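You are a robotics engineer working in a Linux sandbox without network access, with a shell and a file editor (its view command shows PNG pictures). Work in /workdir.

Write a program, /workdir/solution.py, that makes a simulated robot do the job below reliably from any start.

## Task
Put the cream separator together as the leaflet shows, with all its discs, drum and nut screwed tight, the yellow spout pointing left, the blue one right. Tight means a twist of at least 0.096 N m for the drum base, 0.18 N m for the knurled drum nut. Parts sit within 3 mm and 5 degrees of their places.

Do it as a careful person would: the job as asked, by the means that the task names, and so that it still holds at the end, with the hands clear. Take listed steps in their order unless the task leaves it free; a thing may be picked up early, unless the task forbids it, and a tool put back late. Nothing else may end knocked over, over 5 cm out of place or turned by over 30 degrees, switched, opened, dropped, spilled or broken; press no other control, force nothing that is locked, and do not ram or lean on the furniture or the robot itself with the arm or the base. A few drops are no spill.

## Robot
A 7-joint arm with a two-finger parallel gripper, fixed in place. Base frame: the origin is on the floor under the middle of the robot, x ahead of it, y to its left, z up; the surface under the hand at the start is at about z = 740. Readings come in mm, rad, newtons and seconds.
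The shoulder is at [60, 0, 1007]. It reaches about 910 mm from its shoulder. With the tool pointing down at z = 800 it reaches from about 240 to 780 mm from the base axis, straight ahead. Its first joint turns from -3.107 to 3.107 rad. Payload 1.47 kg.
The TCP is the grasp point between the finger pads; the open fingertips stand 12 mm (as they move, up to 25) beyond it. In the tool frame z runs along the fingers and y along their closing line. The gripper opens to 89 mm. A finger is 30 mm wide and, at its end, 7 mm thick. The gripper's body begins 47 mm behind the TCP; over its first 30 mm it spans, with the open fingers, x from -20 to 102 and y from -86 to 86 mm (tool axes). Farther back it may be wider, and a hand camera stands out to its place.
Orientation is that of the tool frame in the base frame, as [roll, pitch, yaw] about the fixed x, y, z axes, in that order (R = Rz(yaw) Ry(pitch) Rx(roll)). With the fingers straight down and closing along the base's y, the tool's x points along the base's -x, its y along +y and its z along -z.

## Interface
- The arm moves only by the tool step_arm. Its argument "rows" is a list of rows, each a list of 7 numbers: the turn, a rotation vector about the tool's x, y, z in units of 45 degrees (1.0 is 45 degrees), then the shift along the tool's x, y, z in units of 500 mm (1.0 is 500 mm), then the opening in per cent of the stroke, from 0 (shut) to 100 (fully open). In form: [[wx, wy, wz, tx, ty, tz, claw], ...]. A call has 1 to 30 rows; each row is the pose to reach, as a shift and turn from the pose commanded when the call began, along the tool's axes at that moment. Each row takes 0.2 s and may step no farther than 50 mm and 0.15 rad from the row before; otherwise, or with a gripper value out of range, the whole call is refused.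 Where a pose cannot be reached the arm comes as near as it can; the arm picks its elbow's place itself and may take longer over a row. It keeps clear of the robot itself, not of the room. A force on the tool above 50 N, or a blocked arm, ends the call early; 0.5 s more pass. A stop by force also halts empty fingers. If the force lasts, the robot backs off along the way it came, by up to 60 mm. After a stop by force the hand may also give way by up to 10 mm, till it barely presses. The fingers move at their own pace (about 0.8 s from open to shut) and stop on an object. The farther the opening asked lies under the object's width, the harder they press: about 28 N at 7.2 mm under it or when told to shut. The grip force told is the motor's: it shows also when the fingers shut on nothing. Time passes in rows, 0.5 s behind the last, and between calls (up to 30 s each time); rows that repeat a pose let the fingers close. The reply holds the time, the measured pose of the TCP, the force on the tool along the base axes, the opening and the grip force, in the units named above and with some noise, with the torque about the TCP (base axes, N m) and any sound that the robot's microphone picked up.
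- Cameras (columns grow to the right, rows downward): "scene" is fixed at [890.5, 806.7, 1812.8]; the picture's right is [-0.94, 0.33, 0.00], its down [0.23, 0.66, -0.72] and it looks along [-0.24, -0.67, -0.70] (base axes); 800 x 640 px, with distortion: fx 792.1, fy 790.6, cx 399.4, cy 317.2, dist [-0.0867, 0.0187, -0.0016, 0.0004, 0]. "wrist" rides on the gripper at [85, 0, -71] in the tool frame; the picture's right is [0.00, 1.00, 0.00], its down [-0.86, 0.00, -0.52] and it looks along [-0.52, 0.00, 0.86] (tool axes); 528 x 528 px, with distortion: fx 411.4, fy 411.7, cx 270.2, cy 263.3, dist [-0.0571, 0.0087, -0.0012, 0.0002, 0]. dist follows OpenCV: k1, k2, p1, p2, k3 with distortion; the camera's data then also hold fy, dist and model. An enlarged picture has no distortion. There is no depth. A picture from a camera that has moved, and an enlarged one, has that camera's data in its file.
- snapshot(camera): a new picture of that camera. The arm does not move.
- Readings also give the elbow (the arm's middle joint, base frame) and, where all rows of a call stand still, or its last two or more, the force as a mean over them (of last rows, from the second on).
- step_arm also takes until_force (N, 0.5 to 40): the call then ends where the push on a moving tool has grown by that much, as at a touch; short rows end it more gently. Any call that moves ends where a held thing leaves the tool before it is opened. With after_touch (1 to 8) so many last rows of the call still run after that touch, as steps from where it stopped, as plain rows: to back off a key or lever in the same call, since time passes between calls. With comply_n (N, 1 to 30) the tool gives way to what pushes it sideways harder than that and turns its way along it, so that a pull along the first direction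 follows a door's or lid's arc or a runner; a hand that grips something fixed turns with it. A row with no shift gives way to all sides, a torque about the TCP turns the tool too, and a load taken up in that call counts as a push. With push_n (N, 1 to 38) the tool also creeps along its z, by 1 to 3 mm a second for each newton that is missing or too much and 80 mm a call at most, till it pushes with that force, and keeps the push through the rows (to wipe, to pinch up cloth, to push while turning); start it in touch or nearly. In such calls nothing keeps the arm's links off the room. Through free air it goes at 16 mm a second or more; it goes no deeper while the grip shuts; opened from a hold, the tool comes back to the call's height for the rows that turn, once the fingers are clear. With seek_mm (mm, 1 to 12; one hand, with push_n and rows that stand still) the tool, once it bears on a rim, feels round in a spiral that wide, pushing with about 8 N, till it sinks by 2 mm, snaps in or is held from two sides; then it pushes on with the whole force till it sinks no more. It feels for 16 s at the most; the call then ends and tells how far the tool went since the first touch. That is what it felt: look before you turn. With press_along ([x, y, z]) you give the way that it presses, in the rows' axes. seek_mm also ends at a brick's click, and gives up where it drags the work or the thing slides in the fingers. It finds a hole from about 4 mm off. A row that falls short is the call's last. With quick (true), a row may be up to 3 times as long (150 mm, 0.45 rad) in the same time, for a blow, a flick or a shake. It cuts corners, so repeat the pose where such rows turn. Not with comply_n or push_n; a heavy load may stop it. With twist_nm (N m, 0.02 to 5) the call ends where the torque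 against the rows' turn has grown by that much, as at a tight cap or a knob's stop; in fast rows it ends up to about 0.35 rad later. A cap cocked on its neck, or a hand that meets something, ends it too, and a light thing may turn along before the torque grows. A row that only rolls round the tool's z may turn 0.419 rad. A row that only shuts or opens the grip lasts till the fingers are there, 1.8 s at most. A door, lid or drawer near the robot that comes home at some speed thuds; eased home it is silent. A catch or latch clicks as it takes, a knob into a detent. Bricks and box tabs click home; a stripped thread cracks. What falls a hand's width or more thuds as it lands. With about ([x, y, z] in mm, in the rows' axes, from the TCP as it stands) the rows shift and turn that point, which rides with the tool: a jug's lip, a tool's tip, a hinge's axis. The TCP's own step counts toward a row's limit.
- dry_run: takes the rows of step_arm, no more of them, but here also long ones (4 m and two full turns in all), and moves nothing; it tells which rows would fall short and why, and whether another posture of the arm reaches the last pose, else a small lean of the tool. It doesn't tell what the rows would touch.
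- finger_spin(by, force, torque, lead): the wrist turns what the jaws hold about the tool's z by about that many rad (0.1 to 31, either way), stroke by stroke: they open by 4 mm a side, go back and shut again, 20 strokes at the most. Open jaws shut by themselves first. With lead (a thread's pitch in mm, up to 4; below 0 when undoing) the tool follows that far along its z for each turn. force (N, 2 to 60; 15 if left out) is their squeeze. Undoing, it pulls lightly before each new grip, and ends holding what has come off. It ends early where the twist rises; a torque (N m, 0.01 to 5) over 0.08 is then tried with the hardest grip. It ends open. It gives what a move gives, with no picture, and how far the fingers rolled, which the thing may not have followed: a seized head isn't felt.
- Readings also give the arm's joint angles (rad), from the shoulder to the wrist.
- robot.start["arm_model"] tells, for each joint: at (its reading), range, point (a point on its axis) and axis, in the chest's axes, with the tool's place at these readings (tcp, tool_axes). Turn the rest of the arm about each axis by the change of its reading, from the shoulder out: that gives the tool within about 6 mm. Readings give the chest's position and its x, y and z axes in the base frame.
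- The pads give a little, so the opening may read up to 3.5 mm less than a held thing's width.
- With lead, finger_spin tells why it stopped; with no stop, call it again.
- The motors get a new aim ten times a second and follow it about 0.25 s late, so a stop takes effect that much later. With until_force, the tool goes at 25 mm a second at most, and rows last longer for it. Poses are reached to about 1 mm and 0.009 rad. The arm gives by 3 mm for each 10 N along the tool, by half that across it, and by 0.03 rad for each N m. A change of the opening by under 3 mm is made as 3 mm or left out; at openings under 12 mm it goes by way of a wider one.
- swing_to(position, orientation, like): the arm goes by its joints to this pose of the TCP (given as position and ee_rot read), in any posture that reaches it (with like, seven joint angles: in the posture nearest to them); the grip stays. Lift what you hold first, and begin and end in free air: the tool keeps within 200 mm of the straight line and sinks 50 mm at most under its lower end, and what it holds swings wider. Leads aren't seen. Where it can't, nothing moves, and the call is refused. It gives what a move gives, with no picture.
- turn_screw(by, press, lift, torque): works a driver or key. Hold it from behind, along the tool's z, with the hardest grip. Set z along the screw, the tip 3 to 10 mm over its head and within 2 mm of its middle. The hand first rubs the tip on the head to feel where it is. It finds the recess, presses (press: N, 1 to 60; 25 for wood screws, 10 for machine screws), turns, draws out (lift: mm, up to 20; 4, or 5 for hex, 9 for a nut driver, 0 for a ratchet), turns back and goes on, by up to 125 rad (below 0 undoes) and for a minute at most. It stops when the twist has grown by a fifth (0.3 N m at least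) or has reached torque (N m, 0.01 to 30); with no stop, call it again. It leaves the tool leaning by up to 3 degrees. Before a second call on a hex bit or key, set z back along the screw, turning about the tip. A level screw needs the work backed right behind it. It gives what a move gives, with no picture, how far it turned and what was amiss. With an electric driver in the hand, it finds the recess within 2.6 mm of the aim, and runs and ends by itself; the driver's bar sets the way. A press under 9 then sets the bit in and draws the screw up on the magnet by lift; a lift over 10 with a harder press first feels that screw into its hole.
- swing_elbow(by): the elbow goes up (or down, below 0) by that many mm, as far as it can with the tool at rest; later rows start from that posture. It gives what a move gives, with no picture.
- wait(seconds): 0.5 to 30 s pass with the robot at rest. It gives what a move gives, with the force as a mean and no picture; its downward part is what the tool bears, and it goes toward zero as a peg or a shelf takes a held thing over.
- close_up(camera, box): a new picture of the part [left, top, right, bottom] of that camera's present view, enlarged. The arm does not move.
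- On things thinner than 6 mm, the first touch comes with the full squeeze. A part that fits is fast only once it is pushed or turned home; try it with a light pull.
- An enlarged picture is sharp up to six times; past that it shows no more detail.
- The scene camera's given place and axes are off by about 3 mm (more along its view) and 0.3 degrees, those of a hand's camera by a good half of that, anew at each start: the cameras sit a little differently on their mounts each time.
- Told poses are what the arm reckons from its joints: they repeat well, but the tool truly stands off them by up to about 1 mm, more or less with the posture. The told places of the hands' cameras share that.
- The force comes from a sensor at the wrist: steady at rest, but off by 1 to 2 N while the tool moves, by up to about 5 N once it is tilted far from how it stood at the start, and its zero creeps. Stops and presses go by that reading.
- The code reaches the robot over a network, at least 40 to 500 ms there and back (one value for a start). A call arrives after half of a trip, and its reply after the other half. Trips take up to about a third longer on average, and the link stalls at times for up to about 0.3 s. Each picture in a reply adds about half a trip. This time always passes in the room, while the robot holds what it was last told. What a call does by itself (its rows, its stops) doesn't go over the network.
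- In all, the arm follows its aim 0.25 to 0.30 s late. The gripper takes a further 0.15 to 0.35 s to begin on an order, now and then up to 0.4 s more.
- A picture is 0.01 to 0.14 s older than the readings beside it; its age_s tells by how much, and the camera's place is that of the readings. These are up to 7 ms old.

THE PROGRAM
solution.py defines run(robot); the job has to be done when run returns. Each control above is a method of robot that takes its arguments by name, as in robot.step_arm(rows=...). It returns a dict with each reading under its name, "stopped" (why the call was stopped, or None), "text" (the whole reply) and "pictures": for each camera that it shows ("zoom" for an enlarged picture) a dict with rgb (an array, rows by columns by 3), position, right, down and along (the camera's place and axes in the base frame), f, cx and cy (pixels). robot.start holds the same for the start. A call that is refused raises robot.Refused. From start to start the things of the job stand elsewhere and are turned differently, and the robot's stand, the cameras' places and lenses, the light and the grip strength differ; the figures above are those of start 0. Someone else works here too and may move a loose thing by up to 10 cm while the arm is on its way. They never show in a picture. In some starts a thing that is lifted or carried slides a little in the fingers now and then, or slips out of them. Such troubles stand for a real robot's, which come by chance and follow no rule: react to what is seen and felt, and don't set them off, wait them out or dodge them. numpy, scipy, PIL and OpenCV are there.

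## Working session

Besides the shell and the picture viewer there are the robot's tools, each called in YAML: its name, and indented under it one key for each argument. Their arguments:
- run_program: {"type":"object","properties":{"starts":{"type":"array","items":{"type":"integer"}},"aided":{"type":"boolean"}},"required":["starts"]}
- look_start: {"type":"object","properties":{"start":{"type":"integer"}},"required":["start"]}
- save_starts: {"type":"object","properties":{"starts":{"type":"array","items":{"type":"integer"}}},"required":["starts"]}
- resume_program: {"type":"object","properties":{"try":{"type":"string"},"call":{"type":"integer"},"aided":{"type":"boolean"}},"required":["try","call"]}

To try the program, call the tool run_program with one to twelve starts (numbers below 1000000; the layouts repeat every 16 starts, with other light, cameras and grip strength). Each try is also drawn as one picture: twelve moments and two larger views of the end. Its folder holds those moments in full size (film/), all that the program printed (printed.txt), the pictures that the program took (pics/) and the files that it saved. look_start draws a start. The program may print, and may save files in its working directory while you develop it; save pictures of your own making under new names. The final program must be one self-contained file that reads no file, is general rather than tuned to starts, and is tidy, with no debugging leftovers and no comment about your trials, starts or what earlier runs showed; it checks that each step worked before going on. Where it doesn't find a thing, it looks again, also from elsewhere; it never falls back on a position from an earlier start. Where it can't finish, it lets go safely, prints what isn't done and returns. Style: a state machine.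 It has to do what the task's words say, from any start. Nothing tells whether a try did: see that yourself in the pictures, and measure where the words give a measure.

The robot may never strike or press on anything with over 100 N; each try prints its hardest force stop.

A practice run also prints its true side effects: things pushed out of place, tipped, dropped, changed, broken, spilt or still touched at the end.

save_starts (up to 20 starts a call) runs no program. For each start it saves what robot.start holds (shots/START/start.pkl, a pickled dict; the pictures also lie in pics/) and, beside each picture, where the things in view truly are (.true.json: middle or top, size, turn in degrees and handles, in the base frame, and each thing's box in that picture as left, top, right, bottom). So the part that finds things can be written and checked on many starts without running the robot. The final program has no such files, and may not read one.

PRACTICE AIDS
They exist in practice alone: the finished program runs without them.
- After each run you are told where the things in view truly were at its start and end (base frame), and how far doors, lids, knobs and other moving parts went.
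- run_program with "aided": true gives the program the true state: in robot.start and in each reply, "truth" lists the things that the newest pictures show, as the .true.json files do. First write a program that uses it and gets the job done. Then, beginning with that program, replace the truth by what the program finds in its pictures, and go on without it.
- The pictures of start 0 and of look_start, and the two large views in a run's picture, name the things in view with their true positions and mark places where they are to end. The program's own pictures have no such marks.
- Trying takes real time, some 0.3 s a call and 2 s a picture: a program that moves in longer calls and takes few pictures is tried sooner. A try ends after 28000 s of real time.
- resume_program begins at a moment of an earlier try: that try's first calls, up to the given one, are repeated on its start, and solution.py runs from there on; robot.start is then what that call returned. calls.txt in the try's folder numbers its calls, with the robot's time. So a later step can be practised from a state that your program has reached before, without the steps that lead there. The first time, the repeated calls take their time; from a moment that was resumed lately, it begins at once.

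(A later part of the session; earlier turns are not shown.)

```bash
cd /workdir && cat src/d_job.py | head -520
```

```text
# ---------------------------------------------------------------- the leaflet

SLANT = math.pi / 4


class Grip:
    """How the fingers take a part.

    height: of the lowest fingertip over the part's underside.
    width, opening: the gap when holding, and on the way in and out.
    radius, roll: where a wall is pinched off the axis, and how far it leans out.
    tilts: how far the hand may lean.
    lying: where along its axis the part is taken when it lies on its side.
    """

    def __init__(self, height, width, opening, radius=0.0, roll=0.0,
                 tilts=(0, 0.25, 0.5, SLANT), lying=None):
        self.height, self.width, self.opening = height, width, opening
        self.radius, self.roll, self.tilts, self.lying = radius, roll, tilts, lying
        self.inside = opening < width
        self.reach = finger_reach(width)

    def standing_holds(self, shape):
        """Tool poses in the frame of a standing part, each with its cost."""
        for yaw, tilt, side in itertools.product(np.radians(np.arange(0, 360, 15)), self.tilts,
                                                 (1, -1) if self.radius else (1,)):
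            out = side * downward(yaw)[:, 1]
            if shape.keyed and out[0] > 0.8:
                continue
            turn = rot(np.cross(UP, out) * self.roll) @ downward(yaw, tilt)
            along = FINGER_HALF_WIDTH * tilt / SLANT
            height = self.height + (FINGER_HALF_WIDTH - along) * math.sin(tilt)
            yield 2.5 * tilt, pose(turn, self.radius * out + height * UP
                                   - turn @ [-along, 0, self.reach])

    def lying_holds(self, place):
        """Tool poses in the frame of a lying part, leaning toward its top and to a side."""
        middle, yaw = apply(place, self.lying * UP), heading(place[:3, 2])
        for tilt, roll in itertools.product((SLANT, 0.6, 0.4, 0.2, 0), (0, 0.14, -0.14, 0.28, -0.28)):
            aside = rot(roll * level(yaw))
            low = (FINGER_HALF_WIDTH * math.sin(tilt)
                   + (self.opening / 2 + 7) * abs(math.tan(roll)))
            tip = middle + (TABLE + 3 + low - middle[2]) * aside[:, 2]
            for turn in (aside @ downward(yaw + math.pi, tilt), aside @ downward(yaw, -tilt)):
                yield (6 * (SLANT - tilt) + 8 * abs(roll),
                       inverse(place) @ pose(turn, tip - self.reach * turn[:, 2]))


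class Step:
    """A part's turn in the leaflet.  Heights are those of its underside over the table.

    seat: its height when in place.
    entered: the height under which it has found its way in.
    push: the force with which it is set on.
    yaw: where its pipe points, from straight behind the housing.
    torque: the twist that screws it tight.
    slides: whether it has to slide the last of its way alone.
    play: how far off the axis it may sit, if that has to be checked from above.
    """

    def __init__(self, shape, grip, seat, entered, push=7.0, yaw=None, torque=None,
                 slides=False, play=None):
        self.shape, self.grip, self.seat, self.entered = shape, grip, seat, entered
        self.push, self.yaw, self.torque, self.slides, self.play = push, yaw, torque, slides, play


STEPS = [
    Step(BASE, Grip(72, 16.2, 36, lying=58), 90, 99, push=5, torque=0.14),
    Step(RING, Grip(-1.5, 4.5, 14, radius=35.2, tilts=(SLANT,)), 98, 111, push=3,
         slides=True, play=1.4),
    Step(CONE, Grip(38, 22.2, 42, lying=45), 104.7, 187, push=10),
    *(Step(DISC, Grip(20.2, 13, 0, tilts=(SLANT,)), 109 + 4.15 * count, 174, push=2.5,
           slides=True) for count in range(7)),
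    Step(BRASS, Grip(25, 28.9, 48), 138, 144),
    Step(COVER, Grip(63.5, 40.6, 60), 102, 115),
    Step(NUT, Grip(2.5, 32.6, 50), 178.2, 193, push=5, torque=0.26),
    Step(BLUE, Grip(35, 5, 14, radius=64), 105.3, 108.5, yaw=-math.pi / 2),
    Step(YELLOW, Grip(24, 5, 16, radius=64), 146.6, 150, yaw=math.pi / 2),
    Step(CHAMBER, Grip(38, 74.8, STROKE), 181, 184.5),
    Step(FLOAT, Grip(14, 13.2, 24), 198.7, 203, push=3, play=2.0),
    Step(BOWL, Grip(82, 6, 24, radius=95.3, roll=0.166), 227.9, 231.5),
    Step(TAP, Grip(100.6, 22, 42, lying=104), 236.4, 250, push=8),
]

# Camera radius and azimuths for looking over the whole table.
SURVEYS = [(440, np.radians([-75, -45, -15, 15, 45, 75])),
           (330, np.radians([-90, -60, -30, 0, 30, 60, 90])),
           (520, np.radians([-82, -60, -37, -15, 7, 30, 52, 75]))]

# Swivel, tilt and sideways offset of the views that calibrate the camera.
CALIBRATION = [(2.2, 0.2, -40), (1.3, SLANT, 40), (0.7, 0.3, 0), (0.0, -0.1, 0),
               (-0.7, 0.3, 0), (-1.3, SLANT, -40), (-2.2, 0.2, 40)]

# Shifts by which a part that rests on a rim is tried again.
FEELS = [np.zeros(3)] + [radius * level(radius + 1.26 * 2 * count)
                         for radius in (1.2, 2.4) for count in range(5)]

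MAX_SETBACKS = 8


def cheapest(options, count, limit=math.inf):
    """The best few of some (cost, thing) options that cost less than a limit."""
    options = sorted(options, key=lambda option: option[0])
    return [thing for cost, thing in options[:count] if cost < limit]


# ---------------------------------------------------------------- the job

class Job:
    """The state machine.  Each state is a method that returns the next one."""

    def __init__(self, robot):
        self.arm = Arm(robot)
        self.steps = list(STEPS)
        self.stack, self.loose = [], []
        self.overview = []
        self.backdrop = None
        self.place = None
        self.hold = None
        self.held = False
        self.failed_grips, self.setbacks, self.presses = [], 0, 0

    def run(self):
        state = self.survey
        while state:
            try:
                state = state()
            except (Setback, self.arm.robot.Refused) as reason:
                print(f"{self.step.shape.name}: {reason}")
                self.setbacks += 1
                state = None if state == self.give_up else self.recover
            if self.setbacks > MAX_SETBACKS:
                state, self.setbacks = self.give_up, 0

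    # ------------------------------------------------------------ what is known

    @property
    def step(self):
        return self.steps[0] if self.steps else STEPS[-1]

    @property
    def housing(self):
        return self.stack[0][1]

    @property
    def others(self):
        return self.stack + self.loose

    @property
    def stack_top(self):
        return max((place[2, 3] + shape.top for shape, place in self.stack), default=TABLE)

    @property
    def viewing_distance(self):
        return max(190, 2.4 * self.step.shape.radius + 60) + self.step.shape.top / 2

    def seat(self, yaw=0.0):
        """Where the present part belongs; yaw turns a part that may point any way."""
        step = self.step
        return self.housing @ pose(rot((step.yaw or yaw) * UP), step.seat * UP)

    def room(self, *things):
        return Room(self.arm.linkage, [*self.others, *things], self.backdrop)

    def carried(self, hold=None):
        """Points on the hand, and on the present part if the hand has it."""
        if hold is None:
            return tool_points(self.arm.opening)
        return np.vstack([tool_points(self.step.grip.width),
                          apply(inverse(hold), self.step.shape.hull)])

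    def bare(self, points):
        """The share of some spots of the table that were seen uncovered."""
        points = points * [1, 1, 0] + TABLE * UP
        seen = [(view, view.project(points)) for view in self.overview]
        return np.any([(view.sample(view.colours["table"], pixels[None])[0] > 0.4)
                       & view.inside(pixels) for view, pixels in seen], 0).mean()

    def take_stock(self, views):
        """Forgets the loose parts that some views miss, and finds those not yet known."""
        for thing in list(self.loose):
            rest = [other for other in self.others if other is not thing]
            near = [view for view in views if view.outline(*thing, rest)[3] > 0.7]
            if near and refine(near, *thing, looseness(*thing), rest).support < 0.4:
                self.loose = [other for other in self.loose if other is not thing]
        for finder in (standing_fits, lying_fits):
            missing = (Counter(step.shape for step in self.steps
                               if finder is standing_fits or step.shape.rolls)
                       - Counter(shape for shape, _ in self.loose))
            self.loose += detect(views, missing, self.housing[2, 3], self.others, finder)
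        depths = [apply(inverse(self.housing) @ place, shape.hull)[:, 0].max()
                  for shape, place in self.others]
        if self.backdrop is not None:
            depths.append((inverse(self.housing) @ self.backdrop)[0, 3])
        self.backdrop = self.housing @ pose(None, [max(200, *depths), 0, 0])

    # ------------------------------------------------------------ getting about

    def travel(self, goal, *things):
        """Goes to a pose by the first clear way that the arm can follow."""
        carried = self.carried(self.hold if self.held else None)
        for legs in self.room(*things).routes(self.arm.aim, goal, carried, not self.held):
            if self.arm.reaches(legs):
                return self.arm.follow(legs, 36.0 if self.held else 42.0)
        raise Setback("there is no clear way")

    def viewpoint(self, turn, point, distance):
        """A tool pose from which a point shows clear of the fingers."""
        sight = self.arm.mount[:3, 3] + distance * np.array([-0.36, 0, 0.933])
        return pose(turn, point - turn @ sight)

    def lookout(self, radius, way, height=620.0):
        """A tool pose with the camera high over the table, looking down."""
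        turn, height = downward(way, 0.68), max(TABLE + height, self.stack_top + 190)
        return pose(turn, around(radius, way, height) - turn @ self.arm.mount[:3, 3])

    def look_round(self, radius, ways):
        self.arm.opening = STROKE
        views = []
        for way in ways[::-1] if azimuth(self.arm.tool[:3, 3]) > 0 else ways:
            self.travel(self.lookout(radius, way))
            views.append(self.arm.look())
        return views

    def unwind(self, way):
        """Brings the arm to a plain posture, high over the table near an azimuth."""
        arm = self.arm
        if self.stack:
            try:
                self.travel(self.lookout(460, azimuth(arm.tool[:3, 3])))
            except Setback:
                arm.rise(TABLE + 450 - arm.tool[2, 3], 42.0)
        if not any(arm.swing(self.lookout(460, way + aside))
                   for aside in (0, 0.3, -0.3, 0.7, -0.7, 1.2, -1.2)):
            raise Setback("the arm cannot swing round")

    def back_off(self):
        """Opens the fingers and draws them straight up."""
        self.held = False
        self.arm.grip(self.step.grip.opening)
        self.arm.rise(45)

    # ------------------------------------------------------------ planning

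    def hover(self, tool):
        """A pose from which to view the part before a grasp, as far off as the arm reaches."""
        middle = apply(self.place, self.step.shape.top / 2 * UP)
        near, far = self.over(tool), self.viewpoint(tool[:3, :3], middle, self.viewing_distance)
        poses = (between(near, far, share) for share in np.arange(1, 0, -0.1))
        return next((hover for hover in poses if headroom(hover) > 15), near)

    def over(self, tool):
        """The tool straight above a grasp, its fingertips just over the part."""
        top = apply(self.place, self.step.shape.hull)[:, 2].max()
        return raised(tool, top + 12 - apply(tool, self.carried())[:, 2].min())

    def seatable(self, hold):
        """Whether the part can go onto the stack as it is held."""
        return lean(hold) > math.pi - (0.15 if self.step.torque else 1.05)

    def seats(self, room, hold):
        """The part's poses on the stack that suit the arm, the best first."""
        yaws = [0.0] if self.step.yaw else np.radians(np.arange(0, 360, 15))
        swivel = bearing(self.place @ hold)[3]
        return cheapest(((room.strain(seat @ hold, HAND_POINTS)
                          + 0.2 * abs(bearing(seat @ hold)[3] - swivel), seat)
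                         for seat in map(self.seat, yaws)), 10)

    def stands(self, room, hold):
        """Poses on free spots of the table, first those that are upright."""
        shape, way = self.step.shape, azimuth(self.housing[:3, 3])
        spots = [around(radius, way + off, self.housing[2, 3])
                 for radius in range(320, 680, 35) for off in np.arange(-1.2, 1.21, 0.08)]
        patch = grid(shape.radius + 12, 8)
        spots = [spot for spot in spots
                 if room.lift(spot + patch, 9) <= 0 and self.bare(spot + patch) > 0.95]
        spots.sort(key=lambda spot: norm(spot - self.place[:3, 3]))
        tipping = unit(np.cross(hold[:3, 2], -UP))
        carried = tool_points(self.step.grip.opening)
        for askew in (0.0, 0.25, 0.5):
            places = [pose(rot(yaw * UP) @ rot(askew * tipping),
                           spot + shape.radius * math.sin(askew) * UP)
                      for spot in spots[:36:3] for yaw in np.radians(np.arange(0, 360, 30))]
            yield from cheapest(((room.strain(place @ hold, carried)
                                  + apart(place, self.place) / 300, place)
                                 for place in places), 8, 6.0)

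    def destination(self, room, start, hold, places):
        """The first of some places to which the part can be carried, or None."""
        for place in places(room, hold):
            if any(room.routes(start, raised(place @ hold, 30), self.carried(hold), False)):
                return place
        return None

    def grasp_cost(self, room, hold, carried):
        step, tool = self.step, self.place @ hold
        cost = room.strain(tool, carried)
        if cost == math.inf:
            return cost
        points = apply(tool, carried)
        low = points[points[:, 2] < TABLE + 11]
        if len(low):
            cost += 5 * (1 - self.bare(low)) + (low[:, 2].min() < TABLE)
        if not self.seatable(hold):
            cost += 10
        elif step.yaw:
            cost += room.strain(self.seat() @ hold, HAND_POINTS)
        return cost + 3 * sum(norm(rotvec(turn.T @ tool[:3, :3])) < 0.5
                              for turn in self.failed_grips)

    def plan(self):
        """The best hold on the present part with which the arm can go all the way."""
        shape, grip = self.step.shape, self.step.grip
        room, full = self.room(), self.room((shape, self.place))
        carried = self.carried()
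        holds = grip.standing_holds(shape) if lean(self.place) < 1 else grip.lying_holds(self.place)
        options = [(cost + self.grasp_cost(room, hold, carried), hold) for cost, hold in holds]
        for hold in cheapest(options, 40):
            tool = self.place @ hold
            hover, over = self.hover(tool), self.over(tool)
            ways = itertools.product(full.routes(self.arm.aim, hover, carried),
                                     itertools.islice(full.routes(hover, over, carried), 1))
            if not any(self.arm.reaches([*to, *down, [over, tool]]) for to, down in ways):
                continue
            places = self.seats if self.seatable(hold) else self.stands
            if self.destination(room, raised(tool, 30), hold, places) is not None:
                return hold
        raise Setback("the hand finds no room to take it")

    # ------------------------------------------------------------ measuring

    def sight(self, reach):
        """Measures the present part where it rests, or sees that it is still there if
        the fingers hide much of it."""
        shape, view = self.step.shape, self.arm.look()
        loose = looseness(shape, self.place)
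        fit = refine([view], shape, self.place, loose, self.others)
        if fit.shown < 0.6:
            if fit.shown > 0.15 and fit.support < 0.3:
                raise Setback("it is no longer where it was seen")
            return
        fit = locate(view, shape, self.place, grid(reach, 1.0), loose, self.others)
        if fit.support < 0.4 or view.colour_match(shape, fit.place, self.others) < 0.3:
            raise Setback("it is no longer where it was seen")
        self.place = fit.place

    def sight_held(self):
        """Measures the part in the fingers; returns the view."""
        shape, grip, view = self.step.shape, self.step.grip, self.arm.look()
        if abs(self.arm.gap - grip.width) > 3.5:
            self.held = False
            raise Setback("it is not in the fingers")
        expected = view.tool @ inverse(self.hold)
        yaw = 0.03 if shape.keyed else 0.0
        fit = refine([view], shape, expected, spread(1.0, 0.7, 0.015, yaw))
        if fit.support < 0.7:
            pad, axis = apply(view.tool, [0, 0, grip.reach - 8]), view.tool[:3, 1]
            most = 0.3 if self.seatable(self.hold) else 1.9
            swung = [turned(expected, swing * axis, pad) for swing in np.arange(-most, most, 0.05)]
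            slid = spun(view, shape, swung, grid(5, 1.0, np.arange(-10, 3, 1.5)), ())
            slid = refine([view], shape, slid, spread(3, 3, 0.1, 3 * yaw))
            if slid.support > fit.support + 0.08:
                fit = slid
        if fit.support < 0.45:
            self.held = not grip.inside
            raise Setback("it does not show in the fingers")
        self.hold = inverse(fit.place) @ view.tool
        return view

    def stack_shift(self, view, place):
        """How far from its known place the stack shows in a view, past the present part."""
        index = max(k for k, (shape, _) in enumerate(self.stack) if shape.radius > 60)
        shape, known = self.stack[index]
        fit = refine([view], shape.body, known, spread(0.8, 0.8, 0),
                     [(self.step.shape, place), *self.stack[index + 1:]])
        return (fit.place[:3, 3] - known[:3, 3]) * fit.good

    def check_poses(self):
        """Tool poses that show the present part on the stack from several sides."""
        shape, seat = self.step.shape, self.seat()
        way, room = azimuth(seat[:3, 3]), self.room((shape, seat))
        middle = apply(seat, max(shape.top / 2, self.stack_top - 55 - seat[2, 3]) * UP)
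        best_tilt, options = 0.35 if self.step.play else -0.35, []
        for swivel, tilt in itertools.product(np.arange(-2.1, 2.2, 0.7), (-0.35, 0, 0.35, 0.7)):
            tool = self.viewpoint(downward(way + swivel, tilt), middle, self.viewing_distance)
            options.append((room.strain(tool, tool_points(STROKE)) + 4 * abs(tilt - best_tilt)
                            + 0.4 * abs(swivel - bearing(self.arm.tool)[3]), tool))
        poses = []
        for tool in cheapest(options, 20, 7.5):
            if all(differ(tool, other, math.inf, 1.0) for other in poses):
                poses.append(tool)
        return poses[:3]

    def sight_seated(self, view):
        """What a view shows on the stack: how many of the coming steps are done, and
        else the pose of the present part if it sits amiss."""
        step, shape = self.step, self.step.shape
        shift = self.stack_shift(view, self.seat())
        seat = shifted(self.seat(), shift)
        fits = [locate(view, shape, raised(seat, alike.seat - step.seat), grid(1.5, 0.5),
                       spread(0.6, 0.4, 0.006, 0.03 * shape.keyed), self.stack)
                for alike in self.steps if alike.shape is shape]
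        seated = max(fits, key=lambda fit: fit.support - 0.1 * (fit is not fits[0]))
        heights = [1.0] if step.play else np.arange(3, self.stack_top - seat[2, 3] + 4, 1.0)
        amiss = locate(view, shape, seat, grid(7, 1.0, heights),
                       spread(3, 3, 0.15, 0.1 * shape.keyed), self.stack)
        best = seated
        if amiss.support > seated.support + 0.12 and differ(amiss.place, seated.place, 2.5, 0.07):
            best = amiss
        if best.support < 0.6 or view.colour_match(*best.thing, self.stack) < 0.45:
            return 0, None
        if best is seated and apart(seated.place, seat) < (step.play or 2.6):
            return fits.index(seated) + 1, None
        return 0, shifted(best.place, -shift)

    # ------------------------------------------------------------ the states

    def survey(self):
        """Looks over the table and finds the housing."""
        self.unwind(azimuth(self.arm.tool[:3, 3]))
        for radius, ways in SURVEYS:
            self.overview = self.look_round(radius, ways)
            for _, place in detect(self.overview, {HOUSING: 1}, TABLE, []):
                way = azimuth(place[:3, 3])
                yaw = way + wrap(4 * (heading(place[:3, 0]) - way)) / 4
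                self.stack = [(HOUSING, pose(rot(yaw * UP), place[:3, 3]))]
                return self.calibrate
        print("The housing is not to be found.")
        return self.give_up

    def calibrate(self):
        """Measures the housing and the camera's error on its mount."""
        arm, way = self.arm, azimuth(self.housing[:3, 3])
        arm.correction = pose()
        if arm.wound_up:
            self.unwind(way)
        rim, fits = apply(self.housing, HOUSING.top * UP), []
        for swivel, tilt, aside in CALIBRATION:
            turn = downward(way + swivel, tilt)
            tool = self.viewpoint(turn, rim + aside * turn[:, 1] - 35 * turn[:, 0], 240)
            if self.room().strain(tool, self.carried()) < 4:
                self.travel(tool)
                fits.append(locate(arm.look(), HOUSING, self.housing, grid(9, 1.0),
                                   spread(3, 2, 0.004, 0.05)))
        fits = [fit for fit in fits if fit.good]
        if len(fits) < 4:
            self.stack = []
            raise Setback("the housing is not where it was seen")
        arm.opening = 0.0
        touch = pose(downward(way), rim - 64.5 * level(way) + finger_reach(0) * UP)
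        self.travel(raised(touch, 12))
        arm.settle(raised(touch, 5))
        if not arm.lower(touch[2, 3] - 6, 3.0, stride=1.0):
            raise Setback("the fingers missed the housing's rim")
        height = arm.tool[2, 3] - finger_reach(0)
        arm.rise(40)
        arm.correction, housing = calibrate(fits, height)
        self.stack = [(HOUSING, housing)]
        for view in self.overview:
            view.camera = view.told @ arm.correction
        self.take_stock(self.overview)
        return self.choose

    def choose(self):
        """Picks the next part of the leaflet."""
        self.place = None
        if not self.steps:
            return self.finish
        options = [thing for thing in self.loose if thing[0] is self.step.shape]
        if not options:
            return self.search
        if self.arm.wound_up:
            self.unwind(azimuth(self.housing[:3, 3]))
        options.sort(key=lambda option: apart(option[1], self.housing))
        thing = options[self.setbacks % len(options)]
        self.loose = [other for other in self.loose if other is not thing]
        self.place = thing[1]
        return self.approach

    def search(self):
        """Looks for the present part: first where it was lost, then all over the table."""
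        def found():
            return any(shape is self.step.shape for shape, _ in self.loose)

        if self.place is not None:
            self.arm.opening = STROKE
            radius, way = bearing(self.place)[:2]
            self.travel(self.lookout(np.clip(radius - 30, 330, 600), way, 450))
            self.take_stock([self.arm.look()])
        for radius, ways in SURVEYS:
            if not found():
                self.overview = self.look_round(radius, ways)
                self.take_stock(self.overview)
        if not found():
            self.place = self.seat()
            raise Setback("it is not on the table")
        return self.choose

    def approach(self):
        """Plans a hold and looks at the part from above it."""
        self.arm.opening = self.step.grip.opening
        self.hold, planned = self.plan(), self.place
        self.travel(self.hover(planned @ self.hold), (self.step.shape, planned))
        self.sight(14)
        if apart(self.place, planned) > 6 or abs(lean(self.place) - lean(planned)) > 0.15:
            self.hold = self.plan()
        return self.take

    def take(self):
        """Sets the fingers about the part, grips it and lifts it a little."""
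        arm, grip = self.arm, self.step.grip
        self.travel(self.over(self.place @ self.hold), (self.step.shape, self.place))
        self.sight(4)
        tool = self.place @ self.hold
        arm.settle(self.over(tool))
        arm.lower(tool[2, 3], 3.5, stride=4.0)
        if arm.tool[2, 3] > tool[2, 3] + 3.5:
            self.failed_grips.append(tool[:3, :3])
```

```bash
cd /workdir && sed -n 520,700p src/d_job.py
```

```text
            self.failed_grips.append(tool[:3, :3])
            raise Setback("the fingers met something on the way down")
        aimed = self.place
        self.sight(3)
        if apart(self.place, aimed) > 2.5:
            raise Setback("it has shifted")
        arm.grip(grip.width if grip.inside else 0.0)
        if abs(arm.gap - grip.width) > 3.5:
            self.failed_grips.append(tool[:3, :3])
            raise Setback("the fingers did not get hold of it")
        self.hold, self.held = inverse(aimed) @ arm.tool, True
        if not grip.inside:
            self.hold[:3, 3] -= self.hold[:3, 1] * (inverse(tool) @ arm.tool)[1, 3]
        arm.rise(30, 10.0)
        return self.weigh_up

    def weigh_up(self):
        """Sees how the part sits in the fingers, and so where it can go."""
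        self.sight_held()
        return self.put_on if self.seatable(self.hold) else self.set_down

    def set_down(self):
        """Stands the part on a free spot, to take it afresh."""
        arm, shape = self.arm, self.step.shape
        place = self.destination(self.room(), arm.aim, self.hold, self.stands)
        if place is None:
            raise Setback("there is no room to stand it")
        self.travel(raised(place @ self.hold, 35))
        self.sight_held()
        lowest = apply(arm.tool @ inverse(self.hold), shape.hull)[:, 2].min()
        if not arm.lower(arm.tool[2, 3] - lowest + TABLE - 10, 3.5, stride=3.0):
            raise Setback("it did not reach the table")
        foot = (arm.tool @ inverse(self.hold))[:3, 3]
        self.back_off()
        self.place = pose(None, [*foot[:2], self.housing[2, 3]])
        self.setbacks += 1
        return self.search

    def put_on(self):
        """Carries the part over the stack, lines it up and lowers it into place."""
        arm, step = self.arm, self.step
        seat = self.destination(self.room(), arm.aim, self.hold, self.seats)
        if seat is None:
            return self.set_down
        above = self.stack_top + 12 - seat[2, 3]
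        self.travel(raised(seat @ self.hold, above))
        view = self.sight_held()
        if not self.seatable(self.hold):
            return self.set_down
        shift = self.stack_shift(view, view.tool @ inverse(self.hold))
        self.place = shifted(seat, shift * [1, 1, 0])
        tool = self.place @ self.hold
        entered = tool[2, 3] + step.entered - step.seat
        arm.settle(raised(tool, above))
        if arm.tool[2, 3] > entered + 14 and arm.lower(entered + 9, step.push):
            raise Setback("something is in its way")
        for shift in FEELS:
            arm.settle(shifted(tool, shift + (entered + 8 - tool[2, 3]) * UP))
            arm.lower(max(tool[2, 3] - 3, entered - 12), step.push, stride=2.0)
            if arm.tool[2, 3] < entered:
                break
        else:
            raise Setback("it does not go in")
        if step.torque:
            return self.screw
        if arm.tool[2, 3] > tool[2, 3] + 2 and not step.slides:
            arm.lower(tool[2, 3] - 3, step.push, stride=4.0, comply_n=2.0)
        self.back_off()
        return self.check

    def screw(self):
        """Turns the part down its thread till it is tight."""
        arm, step, grip = self.arm, self.step, self.step.grip
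        self.held = False
        arm.grip(grip.width + 10)
        if differ(arm.tool, pose(arm.tool[:3, :3], self.place[:3, 3]), grip.height + 50, math.inf):
            self.travel(pose(downward(azimuth(self.place[:3, 3])),
                             self.place[:3, 3] + (grip.height + grip.reach) * UP))
        for _ in range(6):
            arm.settle(pose(downward(heading(arm.tool[:3, 0])),
                            [*self.place[:2, 3], arm.tool[2, 3]]))
            if arm.spin(by=31.0, force=20.0, torque=step.torque, lead=1.5):
                self.back_off()
                return self.check
            if arm.gap < grip.width:
                break
        raise Setback("it does not screw tight")

    def check(self):
        """Looks whether the part sits in its place, and picks a remedy if it does not."""
        shape, amiss = self.step.shape, None
        self.arm.opening, self.place = STROKE, self.seat()
        for tool in self.check_poses():
            self.travel(tool, (shape, self.place))
            done, seen = self.sight_seated(self.arm.look())
            for _ in range(done):
                self.stack.append((shape, self.seat()))
                self.steps.pop(0)
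            if done:
                self.failed_grips, self.setbacks, self.presses = [], 0, 0
                return self.choose
            if seen is not None:
                amiss, confirmed = seen, amiss is not None
                if confirmed:
                    break
        print(f"{shape.name}: it does not sit in its place")
        self.setbacks += 1
        if shape is DISC and self.presses < 2:
            return self.press
        if amiss is None or shape is DISC:
            self.presses = 0
            return self.search
        self.place = amiss
        return self.nudge if shape is RING else self.screw if self.step.torque else self.approach

    def press(self):
        """Levels a disc that hangs askew on the cone's top, so that it slides down."""
        arm = self.arm
        arm.opening = 36.0
        yaw = azimuth(self.housing[:3, 3]) + self.presses * math.pi / 2
        self.presses += 1
        tool = pose(downward(yaw), [*self.housing[:2, 3], self.stack_top + 8 + finger_reach(36)])
        self.travel(tool)
        arm.lower(tool[2, 3] - 50, 4.0, stride=3.0)
        arm.move(tool, 20.0)
        return self.check

    def nudge(self):
        """Pushes in the side of the ring that juts out, so that the other drops off the boss."""
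        arm, seat, room = self.arm, self.seat(), self.room()
        arm.opening = 0.0
        out = level(heading(self.place[:3, 3] - seat[:3, 3]))
        stroke = apart(self.place, seat) + 8
        start = seat[:3, 3] + (RING.radius + stroke) * out + UP
        options = []
        for yaw, tilt in itertools.product(np.arange(-0.9, 1, 0.3), (SLANT, -SLANT)):
            turn = downward(heading(-tilt * out) + yaw, tilt)
            corner = [-math.copysign(FINGER_HALF_WIDTH, tilt), 0, finger_reach(0)]
            tool = pose(turn, start - turn @ corner)
            options.append((room.strain(raised(tool, 4), tool_points(0)) + 2 * abs(yaw), tool))
        for tool in cheapest(options, 1):
            self.travel(raised(tool, 20))
            if not arm.lower(tool[2, 3], 3.0):
                arm.step([shifted(tool, -stroke * share * out) for share in np.linspace(0.1, 1, 10)],
                         until_force=3.0)
                arm.move(tool)
            arm.rise(45)
        return self.check

    def recover(self):
        """Gets clear after a setback, and takes the step up again."""
        arm = self.arm
        if len(self.stack) < 1:
            return self.survey
        if self.backdrop is None:
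            return self.calibrate
        if self.held:
            arm.rise(15)
            return self.weigh_up
        self.back_off()
        on_stack = self.place is not None and apart(self.place, self.housing) < 30
        return self.check if on_stack else self.search

    def give_up(self):
        """Lets go safely and tells what is left."""
        print("Not done:", ", ".join(step.shape.name for step in self.steps))
        if self.held:
            self.arm.lower(self.arm.tool[2, 3] - 145, 3.0)
        self.back_off()

    def finish(self):
        self.arm.opening = STROKE
        self.travel(self.lookout(400, azimuth(self.housing[:3, 3])))
        print("The separator is put together.")


def run(robot):
    Job(robot).run()
```

```bash
cd /workdir && cat src/b_vision.py
```

```text
# ---------------------------------------------------------------- pictures

def ramp(values, zero, one):
    return np.clip((values - zero) / (one - zero), 0, 1)


def camera_pose(picture):
    axes = np.c_[picture["right"], picture["down"], picture["along"]]
    return pose(Rotation.from_matrix(axes).as_matrix(), picture["position"])


class View:
    """A picture of the hand camera, with the tool's pose and opening."""

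    def __init__(self, picture, tool, mount, correction, gap):
        self.tool = tool
        self.told = tool @ mount
        self.camera = self.told @ correction
        self.fingers = finger_boxes(gap) + np.array([-1.0, 1.0])[:, None]
        self.focal = np.array([picture["f"], picture.get("fy", picture["f"])])
        self.centre = np.array([picture["cx"], picture["cy"]])
        self.lens = np.array(picture.get("dist", np.zeros(5)), float)
        self.image = cv2.GaussianBlur(picture["rgb"].astype(np.float32), (0, 0), 0.7)
        self.size = np.array(self.image.shape[1::-1])
        self.colours = self._colours()
        self.edges = self._edges()

    def _colours(self):
        logs = np.log(self.image + 10)
        warm, sunny = logs[..., 0] - logs[..., 1], logs[..., 1] - logs[..., 2]
        value = self.image.max(2)
        green = ramp(warm, -0.10, -0.17) * ramp(sunny, 0.08, 0.15) * ramp(sunny, 0.55, 0.45)
        usual = np.median(value[green > 0.5]) if (green > 0.5).mean() > 0.02 else 110.0
        dark = ramp(value / usual, 0.55, 0.35)
        plain = ramp(np.abs(warm + 0.03), 0.26, 0.12) * ramp(np.abs(sunny - 0.07), 0.26, 0.14)
        return {"table": green * ramp(value / usual, 0.25, 0.45),
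                "dark": dark * ramp(np.abs(sunny - 0.1), 0.45, 0.3),
                "steel": plain * (1 - dark),
                "bright": plain * ramp(value / usual, 1.0, 1.3),
                "red": ramp(warm, 0.25, 0.45) * ramp(sunny, 0.5, 0.35),
                "gold": ramp(sunny, 0.36, 0.5) * ramp(warm, -0.15, -0.05),
                "blue": ramp(sunny, -0.05, -0.2),
                "other": 1 - green * ramp(value / usual, 0.25, 0.45)}

    def _edges(self):
        """Edge strength times the cosine and sine of twice its direction."""
        logs = np.log(self.image + 30)
        dx = cv2.Sobel(logs, cv2.CV_32F, 1, 0) / 8
        dy = cv2.Sobel(logs, cv2.CV_32F, 0, 1) / 8
        double = np.dstack([(dx * dx - dy * dy).sum(2), (2 * dx * dy).sum(2)])
        power = np.linalg.norm(double, axis=2, keepdims=True)
        return cv2.GaussianBlur(double / (power + 0.06 ** 2), (0, 0), 0.8)

    @property
    def eye(self):
        return self.camera[:3, 3]

    def project(self, points):
        seen = apply(inverse(self.camera), points)
        flat = np.clip(seen[..., :2] / np.maximum(seen[..., 2:], 1.0), -1.5, 1.5)
        x, y = flat[..., 0], flat[..., 1]
        k1, k2, p1, p2, k3 = self.lens
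        square = x * x + y * y
        scale = 1 + square * (k1 + square * (k2 + square * k3))
        bent = np.stack([x * scale + 2 * p1 * x * y + p2 * (square + 2 * x * x),
                         y * scale + p1 * (square + 2 * y * y) + 2 * p2 * x * y], -1)
        return bent * self.focal + self.centre

    def inside(self, pixels, border=3):
        return ((pixels > border) & (pixels < self.size - 1 - border)).all(-1)

    def sample(self, image, pixels):
        """An image's values at a two-dimensional array of pixels."""
        return cv2.remap(image, pixels.astype(np.float32), None, cv2.INTER_LINEAR,
                         borderMode=cv2.BORDER_REPLICATE)

    def open_area(self):
        """The pixels that the fingers leave free."""
        area = np.ones(self.size[::-1], np.float32)
        for low, high in self.fingers:
            corners = apply(self.tool, list(itertools.product(*zip(low, high))))
            cv2.fillConvexPoly(area, cv2.convexHull(self.project(corners).astype(np.int32)), 0)
        return cv2.erode(area, np.ones((9, 9)), borderValue=0)

    def shows(self, points, things):
        """Which points are in the picture, hidden neither by the fingers nor by things."""
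        shown = self.inside(self.project(points))
        to_tool = inverse(self.tool)
        local = apply(to_tool, points)
        rays = apply(to_tool, self.eye) - local
        for low, high in self.fingers:
            enter, leave = ray_spans(local, rays, low, high)
            shown &= (enter > leave) | (leave < 0)
        for shape, place in things:
            for solid in shape.solids:
                to_solid = inverse(place @ solid.place)
                shown[shown] = ~solid.hides(apply(to_solid, points[shown]),
                                            apply(to_solid, self.eye))
        return shown

    def outline(self, shape, place, others):
        """The visible outline: points, their pixels, the normals in the picture,
        and the share of the outline that nothing else hides."""
        spacing = max(2.0, 4.0 * norm(place[:3, 3] - self.eye) / self.focal[0])
        points, tangents = [], []
        for solid in shape.solids:
            frame = place @ solid.place
            local, along = solid.outline(apply(inverse(frame), self.eye), spacing)
            points.append(apply(frame, local))
            tangents.append(along @ frame[:3, :3].T)
        for start, end in (apply(place, line) for line in shape.lines):
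            points.append(np.linspace(start, end, 20))
            tangents.append(np.tile(unit(end - start), (20, 1)))
        points, tangents = np.vstack(points), np.vstack(tangents)
        own = np.ones(len(points), bool)
        for solid in shape.solids:
            to_solid = inverse(place @ solid.place)
            own &= ~solid.hides(apply(to_solid, points), apply(to_solid, self.eye))
        points, tangents = points[own], tangents[own]
        shown = self.shows(points, others)
        points, tangents = points[shown], tangents[shown]
        pixels = self.project(points)
        along = unit(self.project(points + 0.2 * tangents) - pixels)
        return points, pixels, along[:, ::-1] * [1, -1], shown.mean()

    def edge_offsets(self, pixels, normals, window):
        """How far along each normal the likeliest edge lies, and its strength (0 to 1)."""
        steps = np.arange(-window - 1, window + 1.01, 0.5)
        line = pixels[:, None] + steps[:, None] * normals[:, None]
        side = (normals[:, ::-1] * [1, -1])[:, None]
        values = sum(self.sample(self.image, line + k * side) for k in (-1, 0, 1)) / 3
        slope = np.linalg.norm(values[:, 2:] - values[:, :-2], axis=2)
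        before, here, after = slope[:, :-2], slope[:, 1:-1], slope[:, 2:]
        contrast = here / (values[:, 2:-2].mean(2) + 30)
        strength = contrast ** 2 / (contrast ** 2 + 0.06 ** 2)
        strength *= (here >= before) & (here > after)
        best = np.argmax(strength * np.exp(-0.8 * (steps[2:-2] / window) ** 2), 1)
        pick = np.arange(len(best)), best
        bend = np.minimum(before[pick] - 2 * here[pick] + after[pick], -1e-6)
        between = np.clip(0.5 * (before[pick] - after[pick]) / bend, -1, 1)
        return steps[2:-2][best] + 0.5 * between, strength[pick]

    def colour_match(self, shape, place, others):
        """The share of the visible surface that has the part's colour."""
        solid = shape.solids[0]
        points, normals = solid.surface(max(3.0, solid.radius / 6))
        points, normals = apply(place, points + 0.3 * normals), normals @ place[:3, :3].T
        facing = (unit(self.eye - points) * normals).sum(1)
        points, facing = points[facing > 0.2], facing[facing > 0.2]
        shown = self.shows(points, [(shape, place), *others])
        if not shown.any():
            return 0.0
        match = self.sample(self.colours[solid.colour], self.project(points[shown])[None])[0]
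        return float(np.average(match, weights=facing[shown]))


# ---------------------------------------------------------------- fitting outlines

class Fit:
    """A part's pose.  support: the share of its outline that lies on edges;
    shown: the share that was in sight; matches: the edge points that it rests on."""

    def __init__(self, shape, place, support=0.0, shown=0.0, matches=()):
        self.shape, self.place = shape, place
        self.support, self.shown, self.matches = support, shown, matches

    @property
    def thing(self):
        return self.shape, self.place

    @property
    def good(self):
        return self.support > 0.5 and self.shown > 0.15


def slide(view, shape, place, shifts, others=()):
    """The best of the shifted poses by edge direction alone: (score, pose)."""
    points, _, normals, _ = view.outline(shape, place, others)
    if len(points) < 15:
        return 0.0, place
    keep = slice(None, None, len(points) // 150 + 1)
    points, normals = points[keep], normals[keep]
    double = np.c_[normals[:, 0] ** 2 - normals[:, 1] ** 2, 2 * normals[:, 0] * normals[:, 1]]
    pixels = view.project(points + shifts[:, None])
    scores = ((view.sample(view.edges, pixels) * double).sum(2) * view.inside(pixels)).mean(1)
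    return float(scores.max()), shifted(place, shifts[scores.argmax()])


def grid(reach, step, heights=(0,)):
    """Level shifts out to a distance, at each of some heights."""
    ticks = np.arange(-int(reach / step), int(reach / step) + 1) * step
    return np.array([(x, y, z) for x in ticks for y in ticks for z in heights
                     if math.hypot(x, y) <= reach], float)


def refine(views, shape, place, loose, others=()):
    """Fits a part's outline to the edges in some views.  loose tells how far the
    pose may be off: three shifts and three turns, in base axes."""
    total, fit = np.zeros(6), Fit(shape, place)
    for window in (5.0, 4.0, 3.0, 2.0, 2.0):
        normal, pull = np.eye(6), -total / np.maximum(loose, 1e-9)
        hits, shares, matches = [], [], []
        for view in views:
            points, pixels, normals, share = view.outline(shape, place, others)
            if len(points) < 15:
                continue
            offsets, strength = view.edge_offsets(pixels, normals, window)
            slope = np.stack([((view.project(points + 0.1 * axis) - pixels) * normals).sum(1)
                              for axis in np.eye(3)], 1) / 0.1
            rates = np.c_[slope, np.cross(points - place[:3, 3], slope)] * loose
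            weights = strength / (1 + (offsets / (0.35 * window)) ** 2)
            weights *= min(1.0, 40 / len(points)) / 0.5 ** 2
            normal += rates.T @ (rates * weights[:, None])
            pull += rates.T @ (weights * offsets)
            hits.append(strength * ramp(np.abs(offsets), 1.8, 0.9))
            shares.append(share)
            matches.append((view, apply(inverse(place), points),
                            pixels + offsets[:, None] * normals, normals, weights))
        if not hits:
            break
        step = np.linalg.solve(normal, pull) * loose
        total += step
        place = shifted(turned(place, step[3:], place[:3, 3]), step[:3])
        fit = Fit(shape, place, float(np.concatenate(hits).mean()), max(shares), matches)
    return fit


def locate(view, shape, place, shifts, loose, others=()):
    """Looks for a part among shifted poses and fits it there."""
    return refine([view], shape, slide(view, shape, place, shifts, others)[1], loose, others)


def spread(shift, height, tilt, yaw=0.0):
    return np.array([shift, shift, height, tilt, tilt, yaw])


def likely_spots(view, marks, table, count):
    """Where on the table the colours of a view suggest that a part stands."""
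    cell, area = 2.0, view.open_area()
    ticks = np.arange(-1, 1, cell / (0.9 * (view.eye[2] - table) + 60))
    along = view.camera[:3, 2]
    middle = view.eye + along * (table - view.eye[2]) / along[2]
    x, y = np.meshgrid(*(middle[k] + ticks * len(ticks) * cell / 2 for k in (0, 1)))
    score = np.ones(x.shape, np.float32)
    for inner, outer, height, colour in marks:
        pixels = view.project(np.dstack([x, y, 0 * x + table + height]))
        offsets = np.arange(-int(outer / cell) - 1, int(outer / cell) + 2) * cell
        radius = np.hypot(*np.meshgrid(offsets, offsets))
        kernel = (ramp(radius, inner - 1, inner + 1) * ramp(radius, outer + 1, outer - 1))
        kernel = (kernel / kernel.sum()).astype(np.float32)
        seen = view.sample(area, pixels)
        match = cv2.filter2D(view.sample(view.colours[colour], pixels) * seen, -1, kernel)
        score *= np.clip(match / np.maximum(cv2.filter2D(seen, -1, kernel), 0.7), 0.02, 1)
    score **= 1 / len(marks)
    peaks = np.argwhere((score >= cv2.dilate(score, np.ones((15, 15)))) & (score > 0.3))
    peaks = sorted(map(tuple, peaks), key=lambda peak: -score[peak])[:count]
    return [(float(score[peak]), np.array([x[peak], y[peak], table])) for peak in peaks]


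def spun(view, shape, poses, shifts, others):
    """The best of some poses, each with its best shift."""
    return max((slide(view, shape, place, shifts, others) for place in poses),
               key=lambda scored: scored[0])[1]


def looseness(shape, place):
    """How far the pose of a part on the table may be off."""
    if lean(place) > 1:
        return spread(3, 1, 0.02, 0.1)
    return spread(3, *shape.stand[1:], 0.1 if shape.keyed else 0)


def standing_fits(view, shape, table, others):
    """Scored fits of a part that stands on the table."""
    for mark, spot in likely_spots(view, shape.marks, table, 10 if shape is DISC else 3):
        if mark < 0.45:
            continue
        place = pose(None, spot + shape.stand[0] * UP)
        place = slide(view, shape.body, place, grid(8, 1.5), others)[1]
        if shape.keyed:
            place = spun(view, shape, [place @ pose(rot(yaw * UP))
                                       for yaw in np.radians(np.arange(0, 360, 4))],
                         grid(0, 1), others)
        fit = refine([view], shape, place, looseness(shape, place), others)
        colour = view.colour_match(shape, fit.place, others)
        if fit.support > 0.5 and fit.shown > 0.45 and colour > 0.4:
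            yield fit.support * (mark * colour * fit.shown) ** 0.5, fit


def lying_fits(view, shape, table, others):
    """Scored fits of a part that lies on its side."""
    spots = [spot for _, spot in likely_spots(
        view, [(0, 16, 20, "other"), (0, 16, 20, shape.solids[0].colour), (60, 80, 0, "table")],
        table, 30)]
    spots = [spot for spot in spots
             if view.shows(spot[None] + 15 * UP, others)[0]
             and all(norm(spot[:2] - place[:2, 3]) > other.radius + 8 for other, place in others)]
    for spot in spots[:4]:
        place = spun(view, shape, [shape.lying(spot, yaw)
                                   for yaw in np.radians(np.arange(0, 360, 10))],
                     grid(45, 2.5), others)
        fit = refine([view], shape, place, looseness(shape, place), others)
        if fit.support > 0.55 and fit.shown > 0.6:
            yield fit.support * fit.shown ** 0.5, fit


def detect(views, wanted, table, fixed, finder=standing_fits):
    """The parts that some views show on the table.  wanted tells how many of each
    shape there can be; fixed are things whose places are known."""
    scored = [found for view in views for shape in wanted
              for found in finder(view, shape, table, fixed)]
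    scored.sort(key=lambda found: -found[0] - 0.3 * (found[1].shape.radius > 60))
    things = []
    for _, fit in scored:
        known = [*fixed, *things]
        if sum(shape is fit.shape for shape, _ in things) >= wanted[fit.shape]:
            continue
        if any(apart(place, fit.place) < 0.8 * (shape.radius + fit.shape.radius)
               for shape, place in known if lean(fit.place) < 1):
            continue
        if fit.matches[0][0].outline(*fit.thing, known)[3] > 0.4:
            things.append(refine(views, *fit.thing, looseness(*fit.thing), known).thing)
    return things


def calibrate(fits, rim_height):
    """The camera's error on its mount and the housing's pose, from fits of the housing
    in many views and the height at which the fingers touched its rim."""
    first = fits[0].place
    start = pose(rot(heading(first[:3, 0]) * UP),
                 [*first[:2, 3], rim_height - HOUSING.top])
    matches = [match for fit in fits for match in fit.matches]
    loose = np.r_[2, 2, 2, 0.004, 0.004, 0.004, 5, 5, 0.2, 0.05, np.full(3 * len(matches), 0.3)]

    def unpack(scaled):
        values = scaled * loose
        housing = shifted(start @ pose(rot(values[9] * UP)), values[6:9])
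        return pose(rot(values[3:6]), values[:3]), housing, values[10:].reshape(-1, 3)

    def errors(scaled):
        correction, housing, sags = unpack(scaled)
        parts = [scaled]
        for (view, points, pixels, normals, weights), sag in zip(matches, sags):
            view.camera = view.told @ correction
            misses = view.project(apply(housing, points) + sag) - pixels
            parts.append((misses * normals).sum(1) * np.sqrt(weights))
        return np.concatenate(parts)

    return unpack(least_squares(errors, np.zeros(len(loose))).x)[:2]
```

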